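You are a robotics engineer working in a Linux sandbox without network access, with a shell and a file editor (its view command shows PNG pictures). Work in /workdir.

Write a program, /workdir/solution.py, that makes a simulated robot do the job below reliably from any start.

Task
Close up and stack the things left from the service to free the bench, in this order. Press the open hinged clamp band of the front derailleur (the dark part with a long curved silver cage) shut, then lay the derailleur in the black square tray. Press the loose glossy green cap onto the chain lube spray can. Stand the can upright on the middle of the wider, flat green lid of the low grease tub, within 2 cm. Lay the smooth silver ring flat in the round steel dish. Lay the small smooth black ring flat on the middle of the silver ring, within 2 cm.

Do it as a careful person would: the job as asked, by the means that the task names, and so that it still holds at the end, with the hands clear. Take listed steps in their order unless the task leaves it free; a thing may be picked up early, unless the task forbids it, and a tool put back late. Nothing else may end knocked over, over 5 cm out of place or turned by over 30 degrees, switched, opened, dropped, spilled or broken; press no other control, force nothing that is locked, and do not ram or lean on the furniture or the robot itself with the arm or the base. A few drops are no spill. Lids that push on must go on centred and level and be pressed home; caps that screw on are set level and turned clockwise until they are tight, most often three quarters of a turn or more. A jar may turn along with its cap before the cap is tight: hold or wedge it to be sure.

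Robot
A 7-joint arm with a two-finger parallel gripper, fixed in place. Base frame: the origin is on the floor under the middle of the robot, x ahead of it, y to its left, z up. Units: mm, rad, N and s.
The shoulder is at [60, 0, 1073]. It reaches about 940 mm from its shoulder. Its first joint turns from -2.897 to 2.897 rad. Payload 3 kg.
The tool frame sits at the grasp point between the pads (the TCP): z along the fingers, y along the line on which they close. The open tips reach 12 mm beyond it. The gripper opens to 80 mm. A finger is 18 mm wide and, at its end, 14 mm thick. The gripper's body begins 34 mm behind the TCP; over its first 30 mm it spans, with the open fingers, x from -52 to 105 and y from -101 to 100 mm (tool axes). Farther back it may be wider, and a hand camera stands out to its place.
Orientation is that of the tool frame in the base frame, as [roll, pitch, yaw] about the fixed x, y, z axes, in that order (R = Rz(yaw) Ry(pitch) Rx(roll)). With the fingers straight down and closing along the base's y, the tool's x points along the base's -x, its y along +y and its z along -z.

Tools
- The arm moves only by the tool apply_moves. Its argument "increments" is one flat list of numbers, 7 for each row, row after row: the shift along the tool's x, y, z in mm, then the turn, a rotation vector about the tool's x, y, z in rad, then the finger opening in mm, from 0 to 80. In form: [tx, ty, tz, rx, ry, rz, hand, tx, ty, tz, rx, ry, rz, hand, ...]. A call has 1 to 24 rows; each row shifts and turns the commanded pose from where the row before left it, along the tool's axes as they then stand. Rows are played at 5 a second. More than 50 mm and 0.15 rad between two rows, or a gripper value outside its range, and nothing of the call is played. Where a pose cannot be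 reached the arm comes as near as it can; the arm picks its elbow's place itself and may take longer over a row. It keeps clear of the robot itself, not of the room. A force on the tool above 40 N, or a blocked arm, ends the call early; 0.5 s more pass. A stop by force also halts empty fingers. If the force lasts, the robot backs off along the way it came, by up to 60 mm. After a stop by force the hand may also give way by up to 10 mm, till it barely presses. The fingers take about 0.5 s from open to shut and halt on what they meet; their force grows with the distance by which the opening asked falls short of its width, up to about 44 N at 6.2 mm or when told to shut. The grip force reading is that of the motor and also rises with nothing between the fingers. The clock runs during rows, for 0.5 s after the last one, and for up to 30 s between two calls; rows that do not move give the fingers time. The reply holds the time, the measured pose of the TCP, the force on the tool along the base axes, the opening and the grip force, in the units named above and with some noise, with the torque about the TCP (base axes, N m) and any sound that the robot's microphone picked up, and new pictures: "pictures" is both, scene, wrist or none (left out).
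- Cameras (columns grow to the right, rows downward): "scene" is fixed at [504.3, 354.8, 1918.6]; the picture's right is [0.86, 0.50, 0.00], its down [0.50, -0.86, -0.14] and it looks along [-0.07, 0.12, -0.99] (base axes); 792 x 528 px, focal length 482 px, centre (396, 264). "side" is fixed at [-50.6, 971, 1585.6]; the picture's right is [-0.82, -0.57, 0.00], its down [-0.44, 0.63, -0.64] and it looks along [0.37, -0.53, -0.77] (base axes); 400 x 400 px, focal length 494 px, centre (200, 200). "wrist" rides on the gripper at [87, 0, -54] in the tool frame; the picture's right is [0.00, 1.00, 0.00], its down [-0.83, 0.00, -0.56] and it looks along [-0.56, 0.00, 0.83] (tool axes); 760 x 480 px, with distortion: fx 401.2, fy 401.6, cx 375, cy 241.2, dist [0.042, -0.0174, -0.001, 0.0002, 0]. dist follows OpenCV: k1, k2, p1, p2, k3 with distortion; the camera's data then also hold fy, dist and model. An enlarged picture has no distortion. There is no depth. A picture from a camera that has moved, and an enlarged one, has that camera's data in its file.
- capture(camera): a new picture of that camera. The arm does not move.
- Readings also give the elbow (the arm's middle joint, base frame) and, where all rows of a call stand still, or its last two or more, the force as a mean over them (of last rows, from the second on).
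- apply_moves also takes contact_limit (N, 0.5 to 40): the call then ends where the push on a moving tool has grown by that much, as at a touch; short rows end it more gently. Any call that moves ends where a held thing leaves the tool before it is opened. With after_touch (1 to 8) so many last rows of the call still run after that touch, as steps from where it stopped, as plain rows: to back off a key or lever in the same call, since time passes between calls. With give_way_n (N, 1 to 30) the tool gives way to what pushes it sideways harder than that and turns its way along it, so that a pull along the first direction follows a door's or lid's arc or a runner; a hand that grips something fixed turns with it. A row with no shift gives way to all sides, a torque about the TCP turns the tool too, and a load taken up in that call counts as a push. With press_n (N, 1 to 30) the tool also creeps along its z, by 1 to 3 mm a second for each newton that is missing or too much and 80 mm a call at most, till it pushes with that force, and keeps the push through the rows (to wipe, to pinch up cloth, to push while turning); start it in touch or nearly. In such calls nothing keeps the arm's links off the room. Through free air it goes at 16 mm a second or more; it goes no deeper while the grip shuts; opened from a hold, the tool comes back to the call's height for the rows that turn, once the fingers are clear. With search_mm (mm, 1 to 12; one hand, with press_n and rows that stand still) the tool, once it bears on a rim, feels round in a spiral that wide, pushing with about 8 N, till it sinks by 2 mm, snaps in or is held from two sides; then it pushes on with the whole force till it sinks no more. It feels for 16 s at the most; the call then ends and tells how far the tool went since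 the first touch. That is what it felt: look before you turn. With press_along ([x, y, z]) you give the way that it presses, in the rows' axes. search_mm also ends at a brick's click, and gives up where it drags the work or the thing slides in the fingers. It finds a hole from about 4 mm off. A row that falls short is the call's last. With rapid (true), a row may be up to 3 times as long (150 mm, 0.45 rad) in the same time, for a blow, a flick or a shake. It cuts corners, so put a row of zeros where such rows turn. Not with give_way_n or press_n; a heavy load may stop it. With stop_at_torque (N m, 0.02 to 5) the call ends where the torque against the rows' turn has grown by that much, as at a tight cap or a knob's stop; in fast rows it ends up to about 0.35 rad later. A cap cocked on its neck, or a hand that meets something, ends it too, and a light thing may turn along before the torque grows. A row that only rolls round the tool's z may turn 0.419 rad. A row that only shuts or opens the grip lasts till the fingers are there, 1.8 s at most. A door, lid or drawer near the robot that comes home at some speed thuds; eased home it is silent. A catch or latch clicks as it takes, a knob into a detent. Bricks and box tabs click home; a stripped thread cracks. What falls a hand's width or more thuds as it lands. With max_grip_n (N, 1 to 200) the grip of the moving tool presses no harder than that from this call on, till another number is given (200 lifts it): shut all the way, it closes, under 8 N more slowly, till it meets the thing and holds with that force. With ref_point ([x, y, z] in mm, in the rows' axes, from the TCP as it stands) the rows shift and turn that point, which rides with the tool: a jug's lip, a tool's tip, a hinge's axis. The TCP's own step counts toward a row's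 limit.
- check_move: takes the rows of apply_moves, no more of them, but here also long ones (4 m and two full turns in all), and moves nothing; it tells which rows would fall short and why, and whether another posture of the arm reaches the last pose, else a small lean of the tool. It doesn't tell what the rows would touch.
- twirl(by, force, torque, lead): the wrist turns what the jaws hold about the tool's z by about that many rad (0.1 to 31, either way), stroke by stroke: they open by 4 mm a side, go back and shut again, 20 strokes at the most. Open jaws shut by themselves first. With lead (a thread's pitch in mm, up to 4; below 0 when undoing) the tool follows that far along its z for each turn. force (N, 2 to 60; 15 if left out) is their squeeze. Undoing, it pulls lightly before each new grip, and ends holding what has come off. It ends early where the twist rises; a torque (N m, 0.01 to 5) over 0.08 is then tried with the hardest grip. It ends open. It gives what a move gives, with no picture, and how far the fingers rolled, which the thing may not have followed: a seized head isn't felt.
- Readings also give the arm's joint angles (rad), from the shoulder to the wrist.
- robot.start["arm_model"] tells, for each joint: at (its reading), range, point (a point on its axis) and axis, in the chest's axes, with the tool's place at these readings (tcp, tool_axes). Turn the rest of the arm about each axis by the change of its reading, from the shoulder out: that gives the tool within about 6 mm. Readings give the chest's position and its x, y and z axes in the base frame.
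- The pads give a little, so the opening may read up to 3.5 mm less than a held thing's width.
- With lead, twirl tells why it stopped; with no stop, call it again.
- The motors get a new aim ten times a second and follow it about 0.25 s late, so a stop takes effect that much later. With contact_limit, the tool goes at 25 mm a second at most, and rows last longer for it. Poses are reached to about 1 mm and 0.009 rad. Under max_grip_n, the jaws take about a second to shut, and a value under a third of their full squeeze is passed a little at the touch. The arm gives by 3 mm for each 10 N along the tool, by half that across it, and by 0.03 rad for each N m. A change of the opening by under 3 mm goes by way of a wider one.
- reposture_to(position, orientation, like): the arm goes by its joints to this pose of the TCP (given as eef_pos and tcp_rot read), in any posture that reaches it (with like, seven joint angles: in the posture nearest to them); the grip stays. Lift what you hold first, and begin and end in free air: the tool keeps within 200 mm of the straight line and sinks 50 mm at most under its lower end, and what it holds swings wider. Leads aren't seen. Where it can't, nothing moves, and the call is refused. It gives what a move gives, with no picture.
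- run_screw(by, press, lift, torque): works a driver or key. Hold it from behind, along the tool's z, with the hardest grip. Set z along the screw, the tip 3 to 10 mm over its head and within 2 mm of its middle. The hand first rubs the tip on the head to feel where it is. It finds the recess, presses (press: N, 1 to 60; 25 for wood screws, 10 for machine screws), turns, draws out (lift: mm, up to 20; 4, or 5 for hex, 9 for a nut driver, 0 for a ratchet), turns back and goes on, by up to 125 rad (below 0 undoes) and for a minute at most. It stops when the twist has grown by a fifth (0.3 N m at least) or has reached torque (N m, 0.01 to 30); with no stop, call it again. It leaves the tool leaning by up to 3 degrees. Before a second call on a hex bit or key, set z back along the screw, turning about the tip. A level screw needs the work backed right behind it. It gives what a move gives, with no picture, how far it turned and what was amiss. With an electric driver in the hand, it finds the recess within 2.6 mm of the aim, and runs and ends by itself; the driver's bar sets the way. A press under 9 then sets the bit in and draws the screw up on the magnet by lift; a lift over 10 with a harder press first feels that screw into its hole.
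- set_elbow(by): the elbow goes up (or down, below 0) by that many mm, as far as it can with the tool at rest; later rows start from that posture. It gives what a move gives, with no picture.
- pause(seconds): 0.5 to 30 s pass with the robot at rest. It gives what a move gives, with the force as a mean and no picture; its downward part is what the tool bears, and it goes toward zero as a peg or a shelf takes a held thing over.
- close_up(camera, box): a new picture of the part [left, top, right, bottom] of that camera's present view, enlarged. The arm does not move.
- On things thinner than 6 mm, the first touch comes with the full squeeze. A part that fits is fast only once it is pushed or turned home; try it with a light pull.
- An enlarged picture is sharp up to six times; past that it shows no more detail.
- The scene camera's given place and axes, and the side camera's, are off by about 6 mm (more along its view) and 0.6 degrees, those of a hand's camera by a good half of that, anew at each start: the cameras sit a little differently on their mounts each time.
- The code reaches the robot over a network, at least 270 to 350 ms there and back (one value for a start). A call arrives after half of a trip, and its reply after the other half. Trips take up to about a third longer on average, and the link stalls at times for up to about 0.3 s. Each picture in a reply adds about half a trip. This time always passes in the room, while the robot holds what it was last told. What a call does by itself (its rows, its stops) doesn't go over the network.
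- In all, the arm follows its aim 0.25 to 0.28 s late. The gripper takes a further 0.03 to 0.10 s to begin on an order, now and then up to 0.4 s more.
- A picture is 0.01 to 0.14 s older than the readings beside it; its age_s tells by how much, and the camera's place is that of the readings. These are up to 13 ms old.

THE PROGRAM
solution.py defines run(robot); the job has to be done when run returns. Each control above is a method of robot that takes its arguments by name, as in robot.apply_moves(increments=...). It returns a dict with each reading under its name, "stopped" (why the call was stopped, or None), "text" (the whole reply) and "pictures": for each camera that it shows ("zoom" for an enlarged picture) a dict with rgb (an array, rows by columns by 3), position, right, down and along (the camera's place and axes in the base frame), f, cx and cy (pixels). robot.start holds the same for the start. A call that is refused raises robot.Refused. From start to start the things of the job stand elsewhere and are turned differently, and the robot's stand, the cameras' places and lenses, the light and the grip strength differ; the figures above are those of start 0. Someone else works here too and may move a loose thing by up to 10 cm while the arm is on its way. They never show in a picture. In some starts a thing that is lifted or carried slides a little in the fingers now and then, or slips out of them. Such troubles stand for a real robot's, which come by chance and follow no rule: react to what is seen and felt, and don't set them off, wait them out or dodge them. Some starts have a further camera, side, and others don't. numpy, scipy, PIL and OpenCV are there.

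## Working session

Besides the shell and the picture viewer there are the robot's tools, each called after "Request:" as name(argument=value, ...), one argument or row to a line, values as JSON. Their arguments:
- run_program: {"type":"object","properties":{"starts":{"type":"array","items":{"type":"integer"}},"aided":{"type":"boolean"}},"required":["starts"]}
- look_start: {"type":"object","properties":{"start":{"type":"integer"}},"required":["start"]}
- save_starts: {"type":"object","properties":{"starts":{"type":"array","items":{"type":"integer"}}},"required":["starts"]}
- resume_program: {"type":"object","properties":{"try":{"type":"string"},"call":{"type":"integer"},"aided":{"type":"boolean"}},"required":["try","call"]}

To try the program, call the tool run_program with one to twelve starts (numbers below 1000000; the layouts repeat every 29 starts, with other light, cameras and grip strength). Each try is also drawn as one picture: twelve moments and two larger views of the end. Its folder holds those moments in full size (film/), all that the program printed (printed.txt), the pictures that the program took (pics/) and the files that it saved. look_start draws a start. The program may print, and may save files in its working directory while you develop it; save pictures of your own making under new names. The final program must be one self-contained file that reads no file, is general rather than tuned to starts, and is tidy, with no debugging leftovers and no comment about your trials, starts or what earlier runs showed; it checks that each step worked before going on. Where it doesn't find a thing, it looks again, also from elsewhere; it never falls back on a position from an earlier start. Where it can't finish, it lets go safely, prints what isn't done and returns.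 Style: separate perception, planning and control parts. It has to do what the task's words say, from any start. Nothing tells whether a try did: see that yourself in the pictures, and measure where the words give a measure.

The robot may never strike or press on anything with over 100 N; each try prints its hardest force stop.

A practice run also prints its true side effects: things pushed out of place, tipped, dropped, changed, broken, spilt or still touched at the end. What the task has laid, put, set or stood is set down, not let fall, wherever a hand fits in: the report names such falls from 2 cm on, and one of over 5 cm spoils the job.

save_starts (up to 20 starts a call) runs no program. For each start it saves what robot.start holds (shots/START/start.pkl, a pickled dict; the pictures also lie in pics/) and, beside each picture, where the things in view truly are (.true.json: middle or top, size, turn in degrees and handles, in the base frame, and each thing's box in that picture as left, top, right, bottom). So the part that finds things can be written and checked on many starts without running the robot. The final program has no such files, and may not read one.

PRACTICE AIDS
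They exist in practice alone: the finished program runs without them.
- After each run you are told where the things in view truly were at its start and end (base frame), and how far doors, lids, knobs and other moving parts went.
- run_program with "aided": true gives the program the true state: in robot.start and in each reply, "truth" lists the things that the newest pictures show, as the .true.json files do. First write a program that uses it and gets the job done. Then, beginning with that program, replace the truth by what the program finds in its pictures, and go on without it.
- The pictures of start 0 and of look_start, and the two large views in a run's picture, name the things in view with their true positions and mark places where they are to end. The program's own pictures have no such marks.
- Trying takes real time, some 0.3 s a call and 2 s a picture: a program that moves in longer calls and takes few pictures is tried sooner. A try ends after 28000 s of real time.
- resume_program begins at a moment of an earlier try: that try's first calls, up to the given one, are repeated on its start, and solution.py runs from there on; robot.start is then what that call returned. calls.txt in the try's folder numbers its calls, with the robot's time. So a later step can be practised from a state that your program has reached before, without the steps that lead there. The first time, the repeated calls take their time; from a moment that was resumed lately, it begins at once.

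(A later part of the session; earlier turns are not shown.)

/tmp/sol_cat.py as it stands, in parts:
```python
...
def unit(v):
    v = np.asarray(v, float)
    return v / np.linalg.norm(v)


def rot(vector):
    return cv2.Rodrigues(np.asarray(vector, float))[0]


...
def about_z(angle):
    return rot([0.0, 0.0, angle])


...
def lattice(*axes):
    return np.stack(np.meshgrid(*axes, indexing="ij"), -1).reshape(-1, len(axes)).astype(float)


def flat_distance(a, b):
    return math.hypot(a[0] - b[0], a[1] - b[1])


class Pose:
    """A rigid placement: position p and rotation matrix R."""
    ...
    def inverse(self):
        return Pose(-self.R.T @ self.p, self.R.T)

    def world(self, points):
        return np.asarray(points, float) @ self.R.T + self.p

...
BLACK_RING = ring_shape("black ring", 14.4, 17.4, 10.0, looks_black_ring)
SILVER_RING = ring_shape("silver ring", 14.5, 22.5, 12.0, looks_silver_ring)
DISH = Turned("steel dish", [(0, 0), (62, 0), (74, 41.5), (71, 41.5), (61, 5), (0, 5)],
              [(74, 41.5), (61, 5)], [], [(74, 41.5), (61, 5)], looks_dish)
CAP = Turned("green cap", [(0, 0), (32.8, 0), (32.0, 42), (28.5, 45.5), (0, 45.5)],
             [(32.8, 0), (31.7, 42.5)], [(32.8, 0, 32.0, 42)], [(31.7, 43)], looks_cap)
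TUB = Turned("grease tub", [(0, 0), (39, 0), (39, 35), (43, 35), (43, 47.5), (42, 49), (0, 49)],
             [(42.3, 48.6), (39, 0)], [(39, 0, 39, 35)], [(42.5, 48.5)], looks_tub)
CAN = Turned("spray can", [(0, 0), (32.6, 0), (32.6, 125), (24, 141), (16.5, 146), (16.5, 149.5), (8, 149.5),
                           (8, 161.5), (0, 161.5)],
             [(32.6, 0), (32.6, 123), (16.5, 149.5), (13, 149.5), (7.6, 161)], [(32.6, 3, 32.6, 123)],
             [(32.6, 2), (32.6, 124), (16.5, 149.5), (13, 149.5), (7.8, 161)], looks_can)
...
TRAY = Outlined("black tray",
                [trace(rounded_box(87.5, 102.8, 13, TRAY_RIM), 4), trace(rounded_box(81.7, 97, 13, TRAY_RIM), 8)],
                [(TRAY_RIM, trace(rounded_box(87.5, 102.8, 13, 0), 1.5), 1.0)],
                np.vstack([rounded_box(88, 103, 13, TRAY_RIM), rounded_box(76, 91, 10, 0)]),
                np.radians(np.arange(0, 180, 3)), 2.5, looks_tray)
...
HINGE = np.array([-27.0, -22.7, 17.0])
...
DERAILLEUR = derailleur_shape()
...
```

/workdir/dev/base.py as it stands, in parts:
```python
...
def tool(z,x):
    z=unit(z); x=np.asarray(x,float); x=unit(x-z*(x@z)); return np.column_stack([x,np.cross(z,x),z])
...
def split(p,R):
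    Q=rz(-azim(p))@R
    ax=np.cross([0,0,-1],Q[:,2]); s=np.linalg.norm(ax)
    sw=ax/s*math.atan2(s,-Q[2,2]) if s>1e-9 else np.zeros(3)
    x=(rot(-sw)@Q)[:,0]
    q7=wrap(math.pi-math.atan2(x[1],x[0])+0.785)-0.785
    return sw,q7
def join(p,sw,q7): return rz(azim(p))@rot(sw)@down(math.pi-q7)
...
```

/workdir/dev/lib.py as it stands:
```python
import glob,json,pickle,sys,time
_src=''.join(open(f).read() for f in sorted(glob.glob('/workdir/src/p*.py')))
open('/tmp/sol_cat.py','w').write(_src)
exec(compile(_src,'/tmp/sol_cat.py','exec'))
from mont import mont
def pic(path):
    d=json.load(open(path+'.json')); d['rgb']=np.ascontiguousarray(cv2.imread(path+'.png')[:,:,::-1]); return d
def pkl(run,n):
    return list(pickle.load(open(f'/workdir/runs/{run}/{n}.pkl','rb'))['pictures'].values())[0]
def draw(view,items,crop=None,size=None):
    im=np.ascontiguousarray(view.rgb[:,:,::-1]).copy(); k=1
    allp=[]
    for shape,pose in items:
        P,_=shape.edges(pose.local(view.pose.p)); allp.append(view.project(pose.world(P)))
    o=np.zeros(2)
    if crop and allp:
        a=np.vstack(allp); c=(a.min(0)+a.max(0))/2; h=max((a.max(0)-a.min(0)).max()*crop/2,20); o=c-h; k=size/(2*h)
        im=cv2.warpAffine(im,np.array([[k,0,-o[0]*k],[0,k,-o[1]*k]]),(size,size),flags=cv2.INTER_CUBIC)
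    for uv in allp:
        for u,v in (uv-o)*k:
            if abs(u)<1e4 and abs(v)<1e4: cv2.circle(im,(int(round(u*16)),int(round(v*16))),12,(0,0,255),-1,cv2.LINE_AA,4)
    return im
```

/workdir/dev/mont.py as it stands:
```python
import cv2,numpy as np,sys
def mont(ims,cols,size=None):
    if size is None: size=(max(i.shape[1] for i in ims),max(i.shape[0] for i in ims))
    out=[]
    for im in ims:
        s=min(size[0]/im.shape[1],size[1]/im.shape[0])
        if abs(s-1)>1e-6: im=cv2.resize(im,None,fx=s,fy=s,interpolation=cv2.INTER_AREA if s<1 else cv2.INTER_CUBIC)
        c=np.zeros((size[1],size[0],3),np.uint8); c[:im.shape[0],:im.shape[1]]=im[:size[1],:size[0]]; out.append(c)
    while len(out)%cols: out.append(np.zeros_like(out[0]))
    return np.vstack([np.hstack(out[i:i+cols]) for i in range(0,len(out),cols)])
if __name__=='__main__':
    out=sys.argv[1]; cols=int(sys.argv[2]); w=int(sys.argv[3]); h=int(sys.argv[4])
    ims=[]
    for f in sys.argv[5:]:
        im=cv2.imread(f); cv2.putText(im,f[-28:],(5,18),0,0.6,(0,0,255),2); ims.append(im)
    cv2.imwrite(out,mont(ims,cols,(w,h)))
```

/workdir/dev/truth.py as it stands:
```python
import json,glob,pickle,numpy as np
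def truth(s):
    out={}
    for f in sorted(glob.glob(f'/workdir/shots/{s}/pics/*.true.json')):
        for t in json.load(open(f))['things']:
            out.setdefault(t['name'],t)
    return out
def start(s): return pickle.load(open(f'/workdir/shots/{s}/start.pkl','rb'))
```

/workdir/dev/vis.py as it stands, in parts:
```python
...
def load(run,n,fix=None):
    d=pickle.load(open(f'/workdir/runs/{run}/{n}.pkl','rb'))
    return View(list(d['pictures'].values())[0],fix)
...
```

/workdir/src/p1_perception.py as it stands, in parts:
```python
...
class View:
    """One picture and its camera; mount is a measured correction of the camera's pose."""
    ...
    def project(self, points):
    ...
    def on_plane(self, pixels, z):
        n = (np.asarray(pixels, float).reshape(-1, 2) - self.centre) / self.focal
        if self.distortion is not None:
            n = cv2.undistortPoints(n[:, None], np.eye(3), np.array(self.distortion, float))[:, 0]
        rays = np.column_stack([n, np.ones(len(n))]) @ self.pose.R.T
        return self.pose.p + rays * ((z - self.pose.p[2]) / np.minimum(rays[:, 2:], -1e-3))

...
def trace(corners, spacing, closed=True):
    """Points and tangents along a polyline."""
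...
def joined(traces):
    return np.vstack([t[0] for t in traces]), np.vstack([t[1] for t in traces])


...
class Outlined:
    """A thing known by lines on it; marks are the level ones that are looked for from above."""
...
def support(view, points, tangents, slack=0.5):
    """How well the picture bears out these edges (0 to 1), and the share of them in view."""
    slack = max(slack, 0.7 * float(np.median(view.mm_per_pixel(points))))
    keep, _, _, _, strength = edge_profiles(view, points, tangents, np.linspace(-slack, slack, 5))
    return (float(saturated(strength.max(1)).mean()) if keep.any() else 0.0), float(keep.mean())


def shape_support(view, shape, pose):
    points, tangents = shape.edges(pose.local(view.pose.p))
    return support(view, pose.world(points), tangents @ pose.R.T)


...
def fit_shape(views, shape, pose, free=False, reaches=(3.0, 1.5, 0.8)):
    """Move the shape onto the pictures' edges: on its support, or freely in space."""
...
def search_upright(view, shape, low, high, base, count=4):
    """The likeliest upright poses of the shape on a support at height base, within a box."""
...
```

```bash
cd /workdir/dev && cat > t8.py <<'EOF'
from lib import *
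from truth import *
NAMES={'front derailleur':DERAILLEUR,'gear tray':TRAY,'chain lube can':CAN,'grease tub lid':TUB,'headset cup':SILVER_RING,'steel parts dish':DISH,'headset spacer':BLACK_RING,'lid':CAP}
if __name__=='__main__':
  for s in map(int,sys.argv[1:]):
    T=truth(s); st=start(s); v=View(st['pictures']['scene'])
    c=v.on_plane([[0,0],[792,0],[0,528],[792,528]],760)
    low=np.maximum(c.min(0)[:2],[-300,-950]); high=np.minimum(c.max(0)[:2],[1000,950])
    print('start',s,'f',v.focal[0],low.round(),high.round())
    for n,sh in NAMES.items():
        t0=time.time(); f=search_upright(v,sh,low,high,760)
        p=T[n].get('centre',T[n].get('top')) if n in T else [0,0]
        print('  %-18s %.1fs'%(n,time.time()-t0),'  '.join('%4.0f %.2f %.2f'%(flat_distance(x.pose.p,p),x.score,x.match) for x in f))
EOF
python t8.py 0 1 2 3
```

```text
start 0 f 482.0 [-300. -479.] [1000.  950.]
  front derailleur   14.5s    1 0.64 0.81   375 0.45 0.57   470 0.43 0.57   379 0.42 0.53
  gear tray          1.1s    7 0.77 0.93    18 0.74 0.79    34 0.57 0.64    27 0.56 0.62
  chain lube can     1.1s    4 0.55 0.75   207 0.40 0.60   479 0.38 0.53   597 0.39 0.51
  grease tub lid     0.3s    7 0.91 0.94
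  headset cup        0.4s    3 0.89 0.97   235 0.63 0.81   184 0.51 0.78   232 0.51 0.68
  steel parts dish   0.6s    3 0.75 0.89   520 0.37 0.44   448 0.33 0.47   499 0.32 0.45
  headset spacer     0.6s    2 0.61 0.88   571 0.59 0.88   400 0.34 0.58
  lid                0.4s    5 0.90 0.99    19 0.66 0.71   121 0.36 0.53   118 0.37 0.49
start 1 f 570.1 [ -75. -950.] [1000.  678.]
  front derailleur   12.5s   12 0.71 0.86   392 0.44 0.62   406 0.45 0.61   448 0.44 0.61
  gear tray          1.1s   13 0.89 0.93     7 0.75 0.79    22 0.63 0.72    25 0.57 0.61
  chain lube can     1.0s   10 0.62 0.87   583 0.46 0.64   658 0.42 0.55   215 0.40 0.51
  grease tub lid     0.3s   12 0.84 0.95
  headset cup        0.3s   12 0.95 0.99   642 0.64 0.88   289 0.44 0.69   753 0.41 0.44
  steel parts dish   0.6s  673 0.83 0.95   663 0.49 0.72   681 0.48 0.68    90 0.39 0.47
  headset spacer     0.5s   13 0.85 0.98
  lid                0.4s  800 0.32 0.51   808 0.32 0.44   809 0.33 0.41   823 0.32 0.40
start 2 f 570.2 [ -26. -950.] [1000.  790.]
  front derailleur   11.7s   10 0.73 0.84   477 0.45 0.57   473 0.44 0.55   481 0.43 0.56
  gear tray          1.1s   14 0.79 0.90    15 0.74 0.81    22 0.58 0.70   847 0.40 0.61
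  chain lube can     1.0s   12 0.70 0.86   604 0.48 0.60   661 0.47 0.58   785 0.40 0.51
  grease tub lid     0.3s   11 0.90 0.97
  headset cup        0.4s   10 0.93 0.98   132 0.71 0.91   145 0.45 0.76   192 0.40 0.57
  steel parts dish   0.6s  652 0.75 0.90   661 0.42 0.66   637 0.36 0.57   635 0.34 0.55
  headset spacer     0.5s   10 0.85 0.98   320 0.33 0.64
  lid                0.4s   11 0.80 0.97   129 0.36 0.51   129 0.38 0.44   142 0.35 0.28
start 3 f 403.1 [-300. -950.] [1000.  950.]
  front derailleur   18.2s   20 0.74 0.87   447 0.41 0.59   423 0.39 0.59   448 0.39 0.52
  gear tray          1.4s   20 0.85 0.96    18 0.69 0.84    16 0.61 0.74     3 0.57 0.69
  chain lube can     1.5s   29 0.62 0.85   585 0.42 0.57   726 0.37 0.59   738 0.38 0.57
  grease tub lid     0.4s   25 0.89 0.98
  headset cup        0.5s   21 0.87 0.98   613 0.56 0.84   612 0.57 0.75   220 0.48 0.72
  steel parts dish   0.8s  730 0.64 0.91   721 0.41 0.69   714 0.37 0.67   862 0.40 0.49
  headset spacer     0.7s  834 0.52 0.86   523 0.37 0.57
  lid                0.5s  705 0.86 0.99   698 0.63 0.76   809 0.41 0.53   816 0.38 0.55
```

```bash
cd /workdir/dev && cat > t9.py <<'EOF'
from lib import *
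from truth import *
from t8 import NAMES
for s in range(29):
    T=truth(s); st=start(s)
    out=[]
    for n in NAMES:
        p=T[n].get('centre',T[n].get('top')) if n in T else [0,0]
        out.append('%3.0f/%4.0f'%(math.hypot(p[0]-60,p[1]),math.degrees(math.atan2(p[1],p[0]-60))))
    print('%2d'%s,' '.join(out),np.round(st['eef_pos']),st['chest position'],list(st['pictures']))
print(list(NAMES))
print(start(0)['arm_model'])
EOF
python t9.py
```

```text
 0 617/  41 728/  23 716/  69 767/  77 683/  54 544/  64 516/  48 643/  81 [ 108.  407. 1157.] [0.0, 0.0, 1073.0] ['scene', 'wrist', 'side']
 1 609/ -54 737/ -70 880/  -0 749/ -16 613/ -43  60/ 180 681/ -43  60/ 180 [ 392.  122. 1090.] [0.0, -0.0, 1073.2] ['scene', 'wrist', 'side']
 2 682/ -49 791/ -61 888/   4 775/ -12 687/ -38  60/ 180 579/ -44 653/  -7 [ 422.  101. 1069.] [0.1, 0.0, 1073.0] ['scene', 'wrist', 'side']
 3 647/  -3 769/ -18 834/  53 784/  36 462/  15  60/ 180 449/  -7  60/ 180 [ 402.   41. 1121.] [0.1, 0.0, 1073.1] ['scene', 'wrist', 'side']
 4 624/  46 728/  25 848/  93 753/  82 511/  51 548/  74 661/  60  60/ 180 [ 356.  330. 1056.] [0.2, -0.0, 1073.1] ['scene', 'wrist', 'side']
 5 664/  35 805/  23 804/  93 767/  77 491/  48 574/  61 562/  39  60/ 180 [ 338.  348. 1095.] [-0.2, 0.0, 1072.9] ['scene', 'wrist', 'side']
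 6 503/  27 715/  16 742/  94 586/  76 402/  23  60/ 180 514/  39  60/ 180 [ 392.   82. 1128.] [-0.1, 0.1, 1073.0] ['scene', 'wrist', 'side']
 7 683/  45 759/  32 869/  87 794/  80 542/  48  60/ 180 573/  60  60/ 180 [ 428.  223. 1159.] [0.1, 0.1, 1072.9] ['scene', 'wrist', 'side']
 8 655/  27 804/  15 787/  87 674/  72 463/  36 594/  51 458/  51 546/  76 [ 292.  478. 1119.] [0.1, -0.2, 1072.9] ['scene', 'wrist', 'side']
 9 669/  41 802/  25 891/  84 767/  77 685/  54  60/ 180 509/  56  60/ 180 [ 380.  104. 1061.] [0.0, 0.1, 1073.0] ['scene', 'wrist', 'side']
10 644/  42 734/  27 860/  85 794/  80 716/  62 589/  69 571/  54 675/  85 [  61.  447. 1116.] [0.0, -0.1, 1073.1] ['scene', 'wrist', 'side']
11 571/  -7 751/ -20 791/  59 714/  35 626/  16 506/  25 435/  -4 595/  41 [ 364.  394. 1149.] [-0.1, -0.2, 1073.0] ['scene', 'wrist', 'side']
12 627/  22 778/   6 698/  80 574/  60 588/  29 463/  42 508/  20  60/ 180 [ 480.   53. 1055.] [0.2, 0.1, 1072.9] ['scene', 'wrist', 'side']
13 668/  42 803/  30 772/  88 836/  78 726/  50  60/ 180 632/  49 713/  82 [ -12.  424. 1073.] [-0.2, -0.1, 1073.0] ['scene', 'wrist', 'side']
14 626/  -5 732/ -19 764/  52 784/  36 475/  -5 634/  25 544/  12 666/  41 [ 452.  242. 1054.] [0.0, 0.1, 1072.8] ['scene', 'wrist', 'side']
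15 517/ -10 647/ -23 820/  52 714/  35 485/   1 538/  27 524/  10 595/  41 [ 364.  268. 1107.] [0.2, -0.2, 1072.9] ['scene', 'wrist', 'side']
16 597/  36 759/  22 793/  88 725/  79 625/  47  60/ 180 607/  54  60/ 180 [ 398.  100. 1071.] [0.0, 0.1, 1072.9] ['scene', 'wrist', 'side']
17 562/  -6 740/ -19 824/  57 714/  35 406/   3 555/  28 418/  13  60/ 180 [ 434.   49. 1076.] [0.0, 0.1, 1072.9] ['scene', 'wrist', 'side']
18 605/  -7 704/ -23 703/  54 714/  35 421/   9  60/ 180 502/  33  60/ 180 [ 429.  -25. 1126.] [-0.0, 0.1, 1073.0] ['scene', 'wrist', 'side']
19 635/ -58 759/ -73 759/  10 681/ -17 537/ -48 474/ -33 438/ -54 554/ -13 [ 460.  -39. 1108.] [-0.1, 0.0, 1072.9] ['scene', 'wrist', 'side']
20 676/  40 753/  26 690/  91 767/  77 686/  52 669/  64 510/  47 643/  82 [ 183.  428. 1086.] [0.1, -0.0, 1073.0] ['scene', 'wrist', 'side']
21 656/  19 816/  12 748/  86 635/  64 595/  35  60/ 180 540/  16  60/ 180 [ 481.   79. 1130.] [0.1, -0.1, 1073.1] ['scene', 'wrist', 'side']
22 671/  -7 769/ -24 809/  53 730/  30 491/  -6 613/  15 474/  13  60/ 180 [ 485.  -73. 1080.] [0.0, -0.2, 1072.8] ['scene', 'wrist', 'side']
23 582/ -11 761/ -23 849/  56 756/  33 594/   2 642/  22 512/  13 634/  38 [ 380.  301. 1103.] [-0.0, 0.1, 1072.9] ['scene', 'wrist', 'side']
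24 584/  19 778/   5 707/  85 542/  67 423/  12 489/  47 340/  31 410/  71 [ 111.  359. 1083.] [-0.0, -0.3, 1072.9] ['scene', 'wrist', 'side']
25 633/  -4 769/ -18 901/  48 784/  36 475/  19  60/ 180 451/   9  60/ 180 [ 461.  -56. 1162.] [0.0, 0.1, 1073.0] ['scene', 'wrist', 'side']
26 628/   4 740/ -20 877/  44 756/  33 484/  16 642/  22 491/  -8 634/  38 [ 412.  190. 1087.] [-0.1, -0.1, 1073.0] ['scene', 'wrist', 'side']
27 651/  46 757/  28 752/  89 794/  80 650/  57  60/ 180 536/  54 675/  85 [  48.  405. 1120.] [-0.1, -0.1, 1073.0] ['scene', 'wrist', 'side']
28 550/  -3 740/ -23 846/  59 714/  35 400/   5 541/  25 499/  10 595/  41 [ 351.  436. 1062.] [0.1, 0.2, 1073.1] ['scene', 'wrist', 'side']
['front derailleur', 'gear tray', 'chain lube can', 'grease tub lid', 'headset cup', 'steel parts dish', 'headset spacer', 'lid']
{'at': [1.29765, -0.47456, 0.13177, 2.32373, 0.06266, 1.28962, 1.39749], 'range': [[-2.86234, 2.86234], [-1.72788, 1.72788], [-2.86234, 2.86234], [0.10472, 3.03687], [-2.86234, 2.86234], [-0.57596, 3.12414], [-3.64774, 2.07694]], 'point': [[60.0, 0.0, 0.0], [60.0, 0.0, 0.0], [21.0, -139.1, 281.1], [30.2, -66.1, 318.4], [92.7, 320.7, 291.0], [92.7, 320.7, 291.0], [107.8, 407.4, 184.0]], 'axis': [[0.0, 0.0, 1.0], [-0.9629, 0.2698, 0.0], [-0.1233, -0.4401, 0.8895], [-0.9861, 0.1549, -0.06], [0.1656, 0.9463, -0.2776], [-0.985, 0.1724, 0.0001], [-0.0001, -0.0001, -1.0]], 'slides': [False, False, False, False, False, False, False], 'tcp': [107.8, 407.4, 84.0], 'tool_axes': [[-1.0, -0.0001, 0.0001], [-0.0001, 1.0, -0.0001], [-0.0001, -0.0001, -1.0]]}
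```

```bash
cd /workdir/dev && python - <<'EOF'
from truth import *
for s in (1,2,3,5,6): print(s,list(truth(s)))
print(truth(3))
EOF
cd /workdir; python dev/mont.py view/m1.png 2 792 528 shots/1/pics/000_scene.png shots/3/pics/000_scene.png shots/6/pics/000_scene.png shots/24/pics/000_scene.png
```

```text
1 ['derailleur clamp band', 'front derailleur', 'gear tray', 'chain lube can', 'grease tub lid', 'headset cup', 'parts dish', 'headset spacer']
2 ['derailleur clamp band', 'front derailleur', 'gear tray', 'chain lube can', 'grease tub lid', 'headset cup', 'parts dish', 'headset spacer', 'lid']
3 ['derailleur clamp band', 'front derailleur', 'gear tray', 'chain lube can', 'grease tub lid', 'headset cup', 'parts dish', 'headset spacer', 'derailleur cage', 'derailleur cable arm']
5 ['derailleur clamp band', 'front derailleur', 'gear tray', 'chain lube can', 'grease tub lid', 'headset cup', 'parts dish', 'headset spacer', 'steel parts dish', 'derailleur cable arm', 'derailleur cage']
6 ['derailleur clamp band', 'front derailleur', 'gear tray', 'chain lube can', 'grease tub lid', 'headset cup', 'parts dish', 'headset spacer', 'derailleur cage', 'derailleur cable arm']
{'derailleur clamp band': {'name': 'derailleur clamp band', 'centre': [742.0, -6.0, 798.0], 'handles': [[742.0, -7.0, 816.0]], 'moves': 'turns', 'axis': [-0.96, 0.29, 0.0], 'pivot': [739.0, -18.0, 777.0], 'now': 100.0, 'shut_open': [0.0, 100.0], 'box': [447, 331, 456, 339]}, 'front derailleur': {'name': 'front derailleur', 'centre': [706.0, -31.0, 778.0], 'size': [71.0, 106.0, 37.0], 'yaw': 163.0, 'tilt': 0, 'foot_top_z': [760.0, 797.0], 'box': [420, 323, 452, 352]}, 'gear tray': {'name': 'gear tray', 'top': [791.0, -240.0, 763.0], 'size': [146.0, 176.0], 'yaw': 170.0}, 'chain lube can': {'name': 'chain lube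 can', 'centre': [561.0, 667.0, 841.0], 'size': [66.0, 66.0, 162.0], 'yaw': 141.0, 'tilt': 0, 'foot_top_z': [760.0, 921.0], 'box': [449, 93, 475, 134]}, 'grease tub lid': {'name': 'grease tub lid', 'centre': [695.0, 460.0, 802.0], 'size': [86.0, 86.0, 14.0], 'yaw': -90.0, 'tilt': 0, 'foot_top_z': [795.0, 809.0], 'box': [468, 174, 496, 202]}, 'headset cup': {'name': 'headset cup', 'centre': [507.0, 118.0, 766.0], 'size': [45.0, 45.0, 12.0], 'yaw': -84.0, 'tilt': 0, 'foot_top_z': [760.0, 772.0], 'box': [384, 265, 398, 280]}, 'parts dish': {'name': 'parts dish', 'top': [662.0, 312.0, 774.0], 'size': [94.0, 94.0], 'yaw': -4.0}, 'headset spacer': {'name': 'headset spacer', 'centre': [506.0, -51.0, 765.0], 'size': [35.0, 35.0, 10.0], 'yaw': 81.0, 'tilt': 0, 'foot_top_z': [760.0, 770.0], 'box': [367, 318, 379, 329]}, 'derailleur cage': {'name': 'derailleur cage', 'centre': [678.0, -7.0, 802.0], 'handles': [[657.0, -10.0, 812.0]], 'moves': 'slides', 'axis': [0.0, 0.0, 1.0], 'now': -0.0, 'shut_open': [0.0, 12.0], 'box': [411, 314, 460, 347]}, 'derailleur cable arm': {'name': 'derailleur cable arm', 'centre': [652.0, -100.0, 798.0], 'handles': [[643.0, -121.0, 798.0]], 'moves': 'turns', 'axis': [0.0, 0.0, 1.0], 'pivot': [658.0, -70.0, 798.0], 'now': -0.0, 'shut_open': [0.0, 25.0], 'box': [404, 346, 420, 365]}}
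```

View /workdir/view/m1.png

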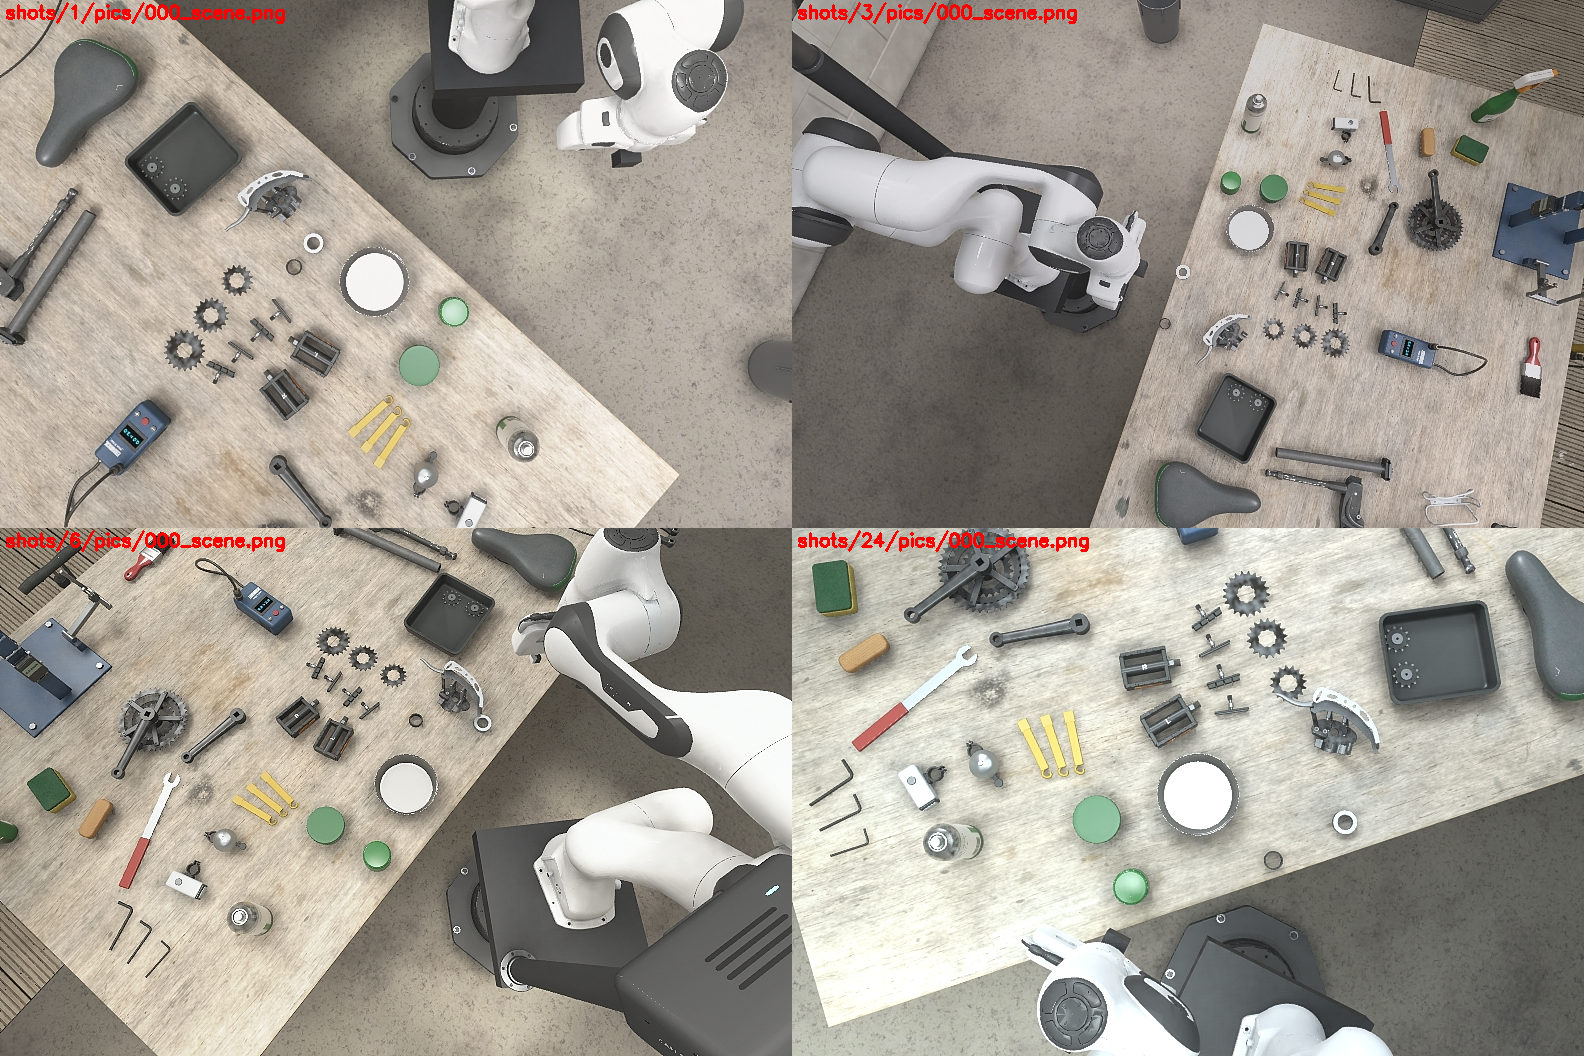

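```bash
cd /workdir && ls runs/008_start0/pics | head -60; cat runs/008_start0/printed.txt | cut -c1-220 | head -90; python dev/mont.py view/m1.png 3 600 380 $(ls runs/008_start0/pics/*wrist.png | sed -n '2,13p')
```

```text
000_scene.json
000_scene.png
000_side.json
000_side.png
000_wrist.json
000_wrist.png
010_wrist.json
010_wrist.png
016_wrist.json
016_wrist.png
018_wrist.json
018_wrist.png
029_wrist.json
029_wrist.png
033_wrist.json
033_wrist.png
036_wrist.json
036_wrist.png
044_wrist.json
044_wrist.png
058_wrist.json
058_wrist.png
062_wrist.json
062_wrist.png
065_wrist.json
065_wrist.png
071_wrist.json
071_wrist.png
075_wrist.json
075_wrist.png
079_wrist.json
079_wrist.png
082_wrist.json
082_wrist.png
086_wrist.json
086_wrist.png
go [583.3 424.8 959.6] err [ 2.4  0.8 -2.3] 0.003 F [-0.4, -0.8, 0.3] op 0.0 t 3.2 q [ 0.88  0.51 -0.23  1.66  0.13  0.99 -0.17]
go [583.3 424.8 859.6] err [ 0.5  0.5 -2.4] 0.004 F [0.1, 0.0, -0.2] op 0.0 t 5.0 q [ 0.88  0.66 -0.22  1.7   0.18  0.8  -0.19]
fine [ 0.   0.8 -0.8] [0.4 0.2 0.3] [ 0.4  0.3 -0.5] [-0.2 -0.6 -0.5] [ 0.002 -0.     0.004]
    derailleur clamp band [545.0, 389.0, 789.0] None None 8.7
    front derailleur [525.0, 407.0, 778.0] 134.0 0 None
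go [539.4 382.4 815.6] err [0.4 0.7 1.2] 0.004 F [0.4, 0.6, -0.2] op 0.0 t 17.2 q [ 0.87  0.58 -0.2   1.96  0.19  0.61 -0.22]
go [547.1 389.8 815.6] err [0.1 0.9 0.5] 0.004 F [0.1, -0.1, 0.6] op 0.0 t 18.8 q [ 0.87  0.61 -0.19  1.92  0.19  0.63 -0.22]
touch [ 0.1  0.  -9.2] z 806.9 F [-1.4, -0.3, 1.5] T [-0.03, 0.01, 0.0] op 0.0 stopped in row 15: the force on the tool changed by as much as was asked; the commanded pose now lies on the row's line, as far along as the 
weigh [-0.6, -1.1, 1.4] [0.01, -0.01, -0.04] 0.0 33.8
    derailleur clamp band [546.0, 388.0, 786.0] None None -0.0
    front derailleur [526.0, 408.0, 778.0] 135.0 0 None
go [565.3 407.4 909.6] err [1.4 0.7 0.8] 0.002 F [-0.2, -1.0, 0.5] op 0.0 t 27.2 q [ 0.87  0.5  -0.21  1.81  0.14  0.84 -0.18]
    derailleur clamp band [546.0, 388.0, 786.0] None None -0.0
    front derailleur [526.0, 408.0, 778.0] 135.0 0 None
go [555.  398.8 829.6] err [-0.2 -0.3  2.2] 0.004 F [0.1, -0.4, 0.3] op 26.3 t 29.1 q [ 0.84  0.6  -0.17  1.88  0.16  0.68 -0.21]
fine [-1.1  0.9  0.1] [ 0.7 -0.3  0.4] [ 0.7 -0.3  0.5] [-0.4 -0.6  0.4] [ 0.002  0.002 -0.001]
weigh [-0.4, -0.1, -0.9] [-0.03, -0.03, 0.01] 26.3 0.1
touch [  0.9   0.3 -24.6] z 782.6 F [-0.6, -0.8, -0.6] T [0.01, -0.01, 0.0] op 26.3 None []
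grip 0 15.9 43.8 [-1.3, -0.8, 0.6]
    derailleur clamp band [545.0, 389.0, 786.0] None None -0.0
    front derailleur [526.0, 408.0, 778.0] 135.0 0 None
go [556.2 399.7 852.6] err [-1.   0.3 -0.7] 0.003 F [-0.4, 0.7, -2.9] op 15.9 t 43.6 q [ 0.86  0.56 -0.19  1.88  0.16  0.71 -0.21]
weigh [-0.1, 0.0, -1.3] [0.0, 0.0, 0.02] 15.9 44.5
    derailleur clamp band [544.0, 389.0, 856.0] None None 0.1
    front derailleur [525.0, 408.0, 848.0] 135.0 0 None
go [707.2 269.1 859.6] err [-1.1 -0.1 -0.3] 0.008 F [-0.5, 0.9, -2.1] op 15.9 t 49.4 q [ 0.75  0.77 -0.44  1.57  0.4   0.89  0.62]
    derailleur clamp band [692.0, 276.0, 862.0] None None 0.1
    front derailleur [704.0, 300.0, 855.0] 65.0 0 None
    jockey wheel [768.0, 222.0, 767.0] 164.0 0 None
    jockey wheel [794.0, 288.0, 767.0] -176.0 0 None
go [707.2 269.1 804.6] err [-0.3  0.7 -1.4] 0.007 F [-0.1, 0.3, -2.2] op 15.9 t 51.7 q [ 0.72  0.87 -0.4   1.54  0.42  0.82  0.61]
touch [  0.3  -0.7 -16.9] z 786.3 F [0.1, 0.6, -1.1] T [-0.06, -0.01, 0.0] op 15.9 stopped in row 11: the force on the tool changed by as much as was asked; the commanded pose now lies on the row's line, as far along as 
weigh [0.8, -0.1, -0.8] [-0.1, 0.01, 0.01] 15.9 44.4
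grip 26 25.8 0.1 [0.5, 1.1, -0.3]
go [707.2 269.1 886.3] err [-1.1  0.2  0.3] 0.007 F [0.0, 0.3, -0.2] op 25.8 t 60.9 q [ 0.75  0.72 -0.43  1.57  0.36  0.93  0.64]
    derailleur clamp band [693.0, 275.0, 790.0] None None 0.3
    front derailleur [705.0, 300.0, 782.0] 65.0 0 None
    jockey wheel [768.0, 222.0, 767.0] 164.0 0 None
    jockey wheel [794.0, 288.0, 767.0] -176.0 0 None
go [ 707.2  269.1 1000. ] err [-0.7  0.1 -1.7] 0.006 F [-1.0, 0.7, -0.5] op 25.8 t 62.8 q [ 0.76  0.58 -0.46  1.49  0.28  1.13  0.69]
go [ 156.  636. 1000.] err [0.1 0.5 3.3] 0.004 F [-0.3, -0.7, 0.1] op 80.1 t 66.9 q [ 1.39  0.35  0.03  1.77 -0.02  1.02  0.01]
go [156. 636. 850.] err [-0.3 -0.9  3.8] 0.002 F [0.7, 0.6, 0.9] op 80.1 t 68.6 q [ 1.4   0.57  0.02  1.86 -0.01  0.72  0.01]
fine [1.2 0.  0.6] [-0.1 -0.2  1.1] [-0.7  0.  -0.2] [ 0.9  0.  -0.1] [-0.007 -0.003 -0.002]
weigh [-1.0, -0.7, 0.6] [-0.02, 0.01, 0.02] 80.1 0.0
touch [  1.3   0.3 -38.6] z 786.6 F [-0.4, -0.2, -0.3] T [0.0, -0.02, -0.01] op 80.1 None []
grip 0 64.7 44.4 [0.0, 0.4, 0.3]
    lid [156.0, 636.0, 783.0] -45.0 0 None
go [156. 636. 990.] err [0.  1.6 0.8] 0.007 F [0.1, -1.3, -0.2] op 64.7 t 86.2 q [ 1.4   0.37  0.03  1.78 -0.02  1.    0.01]
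weigh [0.0, 0.8, -0.5] [0.04, 0.02, 0.03] 64.7 44.4
    lid [156.0, 638.0, 987.0] -45.0 0 None
go [312. 670. 990.] err [-1.1  1.2  1.4] 0.008 F [-0.4, -0.1, -1.3] op 64.7 t 91.6 q [ 1.25  0.6  -0.04  1.41  0.02  1.14 -0.22]
    chain lube can [312.0, 670.0, 841.0] 77.0 0 None
    lid [311.0, 671.0, 988.0] -45.0 0 None
fine [ 0.4 -0.2  1.6] [-0.4 -0.7  0.2] [ 0.3  1.  -0.7] [-0.4  0.3 -0.7] [-0.007 -0.002 -0.002]
    chain lube can [312.0, 670.0, 841.0] 77.0 0 None
    lid [313.0, 670.0, 952.0] -45.0 0 None
touch [ -0.2   0.2 -37.8] z 917.9 F [-0.4, -1.3, 0.6] T [0.01, 0.0, 0.01] op 64.7 stopped in row 22: the force on the tool changed by as much as was asked; the commanded pose now lies on the row's line, as far along as t
weigh [-1.0, -0.1, 0.1] [0.0, -0.03, 0.03] 64.7 43.5
    chain lube can [312.0, 670.0, 841.0] 77.0 0 None
    lid [312.0, 670.0, 914.0] -45.0 0 None
touch [ 0.4 -0.1 -1.2] z 916.7 F [0.1, 0.1, -0.6] T [-0.02, -0.01, 0.0] op 64.7 stopped in row 9: the force on the tool changed by as much as was asked; the commanded pose now lies on the row's line, as far along as the 
weigh [0.0, -1.1, -1.6] [-0.06, -0.02, 0.0] 64.7 43.8
    chain lube can [312.0, 670.0, 841.0] 77.0 0 None
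    lid [312.0, 670.0, 913.0] -45.0 0 None
time_s: 108.6
eef_pos: [312.6, 669.9, 916.7]
tcp_rot: [-3.14, 0.003, -1.722]
force: [0.1, 0.1, -0.6]
torque: [-0.02, -0.01, 0.0]
opening: 64.7
gripper_force: 44.6
joint angles: [1.229, 0.675, -0.023, 1.484, 0.017, 0.979, -0.218]
elbow: [152.7, 249.5, 1267.4]
joints allow a turn about the tool's z of: [2.618, -3.84]
chest position: [0.0, 0.0, 1073.0]
chest axes: [[1.0, 0.0, 0.0], [0.0, 1.0, 0.0], [0.0, 0.0, 1.0]]
heard: snap
stopped in row 9: the force on the tool changed by as much as was asked; the commanded pose now lies on the row's line, as far along as the tool got
touch [0.  0.1 0. ] z 916.7 F [-0.6, -0.5, 1.2] T [-0.06, -0.04, 0.0] op 64.6 stopped in row 10: the force on the tool changed by as much as was asked; the commanded pose now lies on the row's line, as far along as the t
weigh [-0.4, -1.1, 0.9] [-0.01, -0.07, -0.03] 64.6 43.4
    chain lube can [312.0, 670.0, 841.0] 77.0 0 None
    lid [312.0, 670.0, 913.0] -44.0 0 None
time_s: 114.4
eef_pos: [312.7, 670.1, 916.7]
tcp_rot: [-3.14, 0.003, -1.722]
force: [-0.6, -0.5, 1.2]
torque: [-0.06, -0.04, 0.0]
opening: 64.6
gripper_force: 44.0
joint angles: [1.227, 0.677, -0.021, 1.482, 0.014, 0.979, -0.216]
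```

View /workdir/view/m1.png

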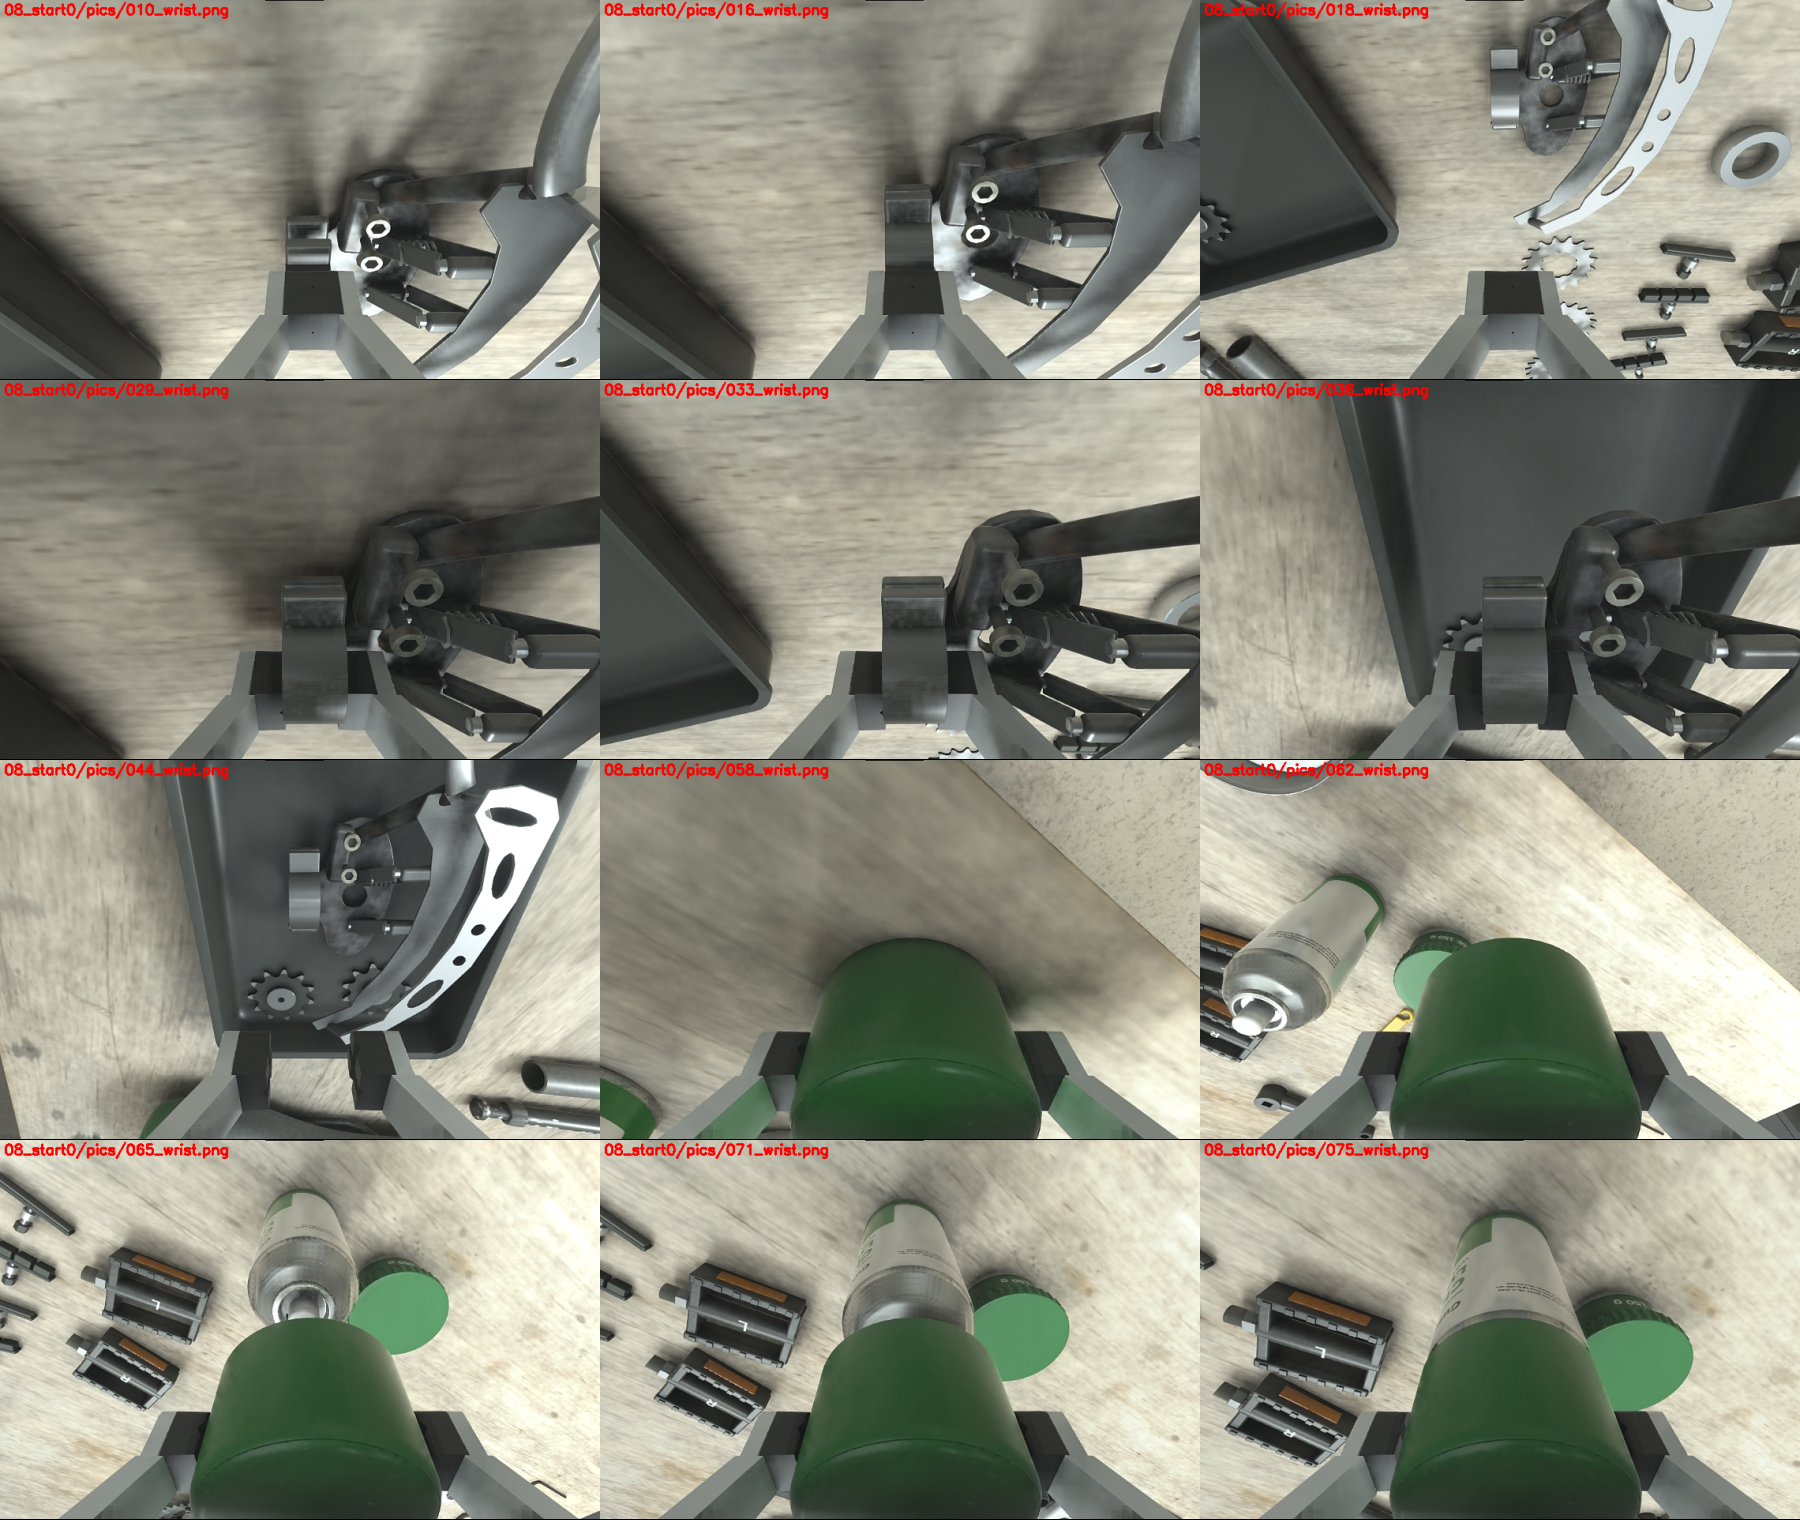

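```bash
cd /workdir/dev && cat > t10.py <<'EOF'
from lib import *
fix=np.load('fix0.npy'); Z=fix[6]; M=Pose(fix[:3],rot(fix[3:6]))
CAMZ=unit([-0.5623,0,0.8269]); CAM=Pose([87,0,-54],np.column_stack([[0,1,0],np.cross(CAMZ,[0,1,0]),CAMZ]))
print(json.load(open('/workdir/runs/008_start0/pics/018_wrist.json')))
def fingers(w):
    out=[]
    for s in (-1,1):
        out.append(lattice([-9.5,9.5],[s*(w/2-1.5),s*(w/2+14)],[-8,12]))
        out.append(np.vstack([lattice([-10,10],[s*(w/2),s*(w/2+15)],[-6]),lattice([-11,11],[s*(w/2+3),s*(w/2+29)],[-36])]))
    return out
ims=[]
for f,w in (('018',0),('044',26),('000',80),('062',65)):
    v=View(pic(f'/workdir/runs/008_start0/pics/{f}_wrist'),M); tool=v.given@CAM.inverse()
    im=v.rgb[:,:,::-1].copy()
    for b in fingers(w):
        cv2.polylines(im,[cv2.convexHull(v.project(tool.world(b)).astype(np.int32))],True,(0,0,255))
    ims.append(im[240:])
def band(phi):
    a=np.radians(np.arange(170,14,-5)); arc=np.column_stack([0*a,18+17.2*np.cos(a),0.3+17.2*np.sin(a)])
    lines=[trace(np.vstack([arc,[[0,45,4.5]]])+[s*8,0,0],1.0,False) for s in (-1,1)]+[trace([[-8,45,4.5],[8,45,4.5]],0.7,False)]
    P,T=joined(lines); R=rot([phi,0,0]); return P@R.T+HINGE,T@R.T
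ims2=[]
tests=[(pkl('005_start0',n),[524.63,406.39,Z],133.95) for n in 'der0 der1 der2 der3 der4 der5'.split()]+[(pic('/workdir/runs/008_start0/pics/018_wrist'),[525.2,408.8,Z],135),(pic('/workdir/runs/008_start0/pics/044_wrist'),[704.2,300.8,Z+3.5],65),(pic('/workdir/runs/008_start0/pics/016_wrist'),[525.2,408.8,Z],135)]
for p,o,y in tests:
    v=View(p,M); pose=fit_shape([v],DERAILLEUR,Pose(o,about_z(math.radians(y))))
    sc=[]
    for phi in np.radians(np.arange(0,111,10)):
        P,T=band(phi); sc.append(support(v,pose.world(P),T@pose.R.T)[0])
    print(np.round(sc,2),shape_support(v,DERAILLEUR,pose))
    sh=Outlined('',[band(np.radians(10*np.argmax(sc)))],[],[[0,0,1]],[0],1,None)
    ims2.append(draw(v,[(sh,pose)],2.0,300))
cv2.imwrite('/workdir/view/m1.png',mont([mont(ims,2),mont(ims2,5)],1))
EOF
python t10.py
```

```text
{'position': [503.8, 348.6, 962.9], 'right': [-0.6965, 0.7176, 0.0023], 'down': [0.594, 0.5747, 0.5629], 'along': [0.4026, 0.3934, -0.8265], 'f': 401.2, 'cx': 375.0, 'cy': 241.2, 'fy': 401.6, 'dist': [0.042, -0.0174, -0.001, 0.0002, 0], 'model': 'radial', 'age_s': 0.087}
[0.33 0.29 0.15 0.12 0.21 0.18 0.23 0.21 0.47 0.6  0.64 0.25] (0.9342407706837306, 1.0)
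[0.3  0.2  0.21 0.24 0.36 0.34 0.3  0.27 0.29 0.42 0.79 0.26] (0.8795769650925412, 1.0)
[0.4  0.26 0.35 0.34 0.34 0.31 0.42 0.44 0.53 0.57 0.44 0.13] (0.881838697098602, 1.0)
[0.19 0.27 0.21 0.15 0.15 0.23 0.24 0.35 0.47 0.64 0.76 0.53] (0.9160179343374195, 1.0)
[0.27 0.19 0.2  0.17 0.16 0.22 0.2  0.2  0.34 0.58 0.71 0.27] (0.8964834696512418, 1.0)
[0.23 0.11 0.18 0.19 0.11 0.17 0.37 0.51 0.66 0.93 0.93 0.85] (0.8855062512970204, 1.0)
[0.7  0.6  0.5  0.48 0.43 0.37 0.27 0.08 0.08 0.14 0.05 0.06] (0.9376327149378789, 0.9153713298791019)
[0.84 0.62 0.63 0.52 0.4  0.27 0.03 0.03 0.09 0.14 0.12 0.06] (0.9143932886277267, 1.0)
[0.51 0.48 0.42 0.38 0.22 0.26 0.27 0.29 0.22 0.2  0.18 0.17] (0.7872007789385733, 0.43350604490500866)
```

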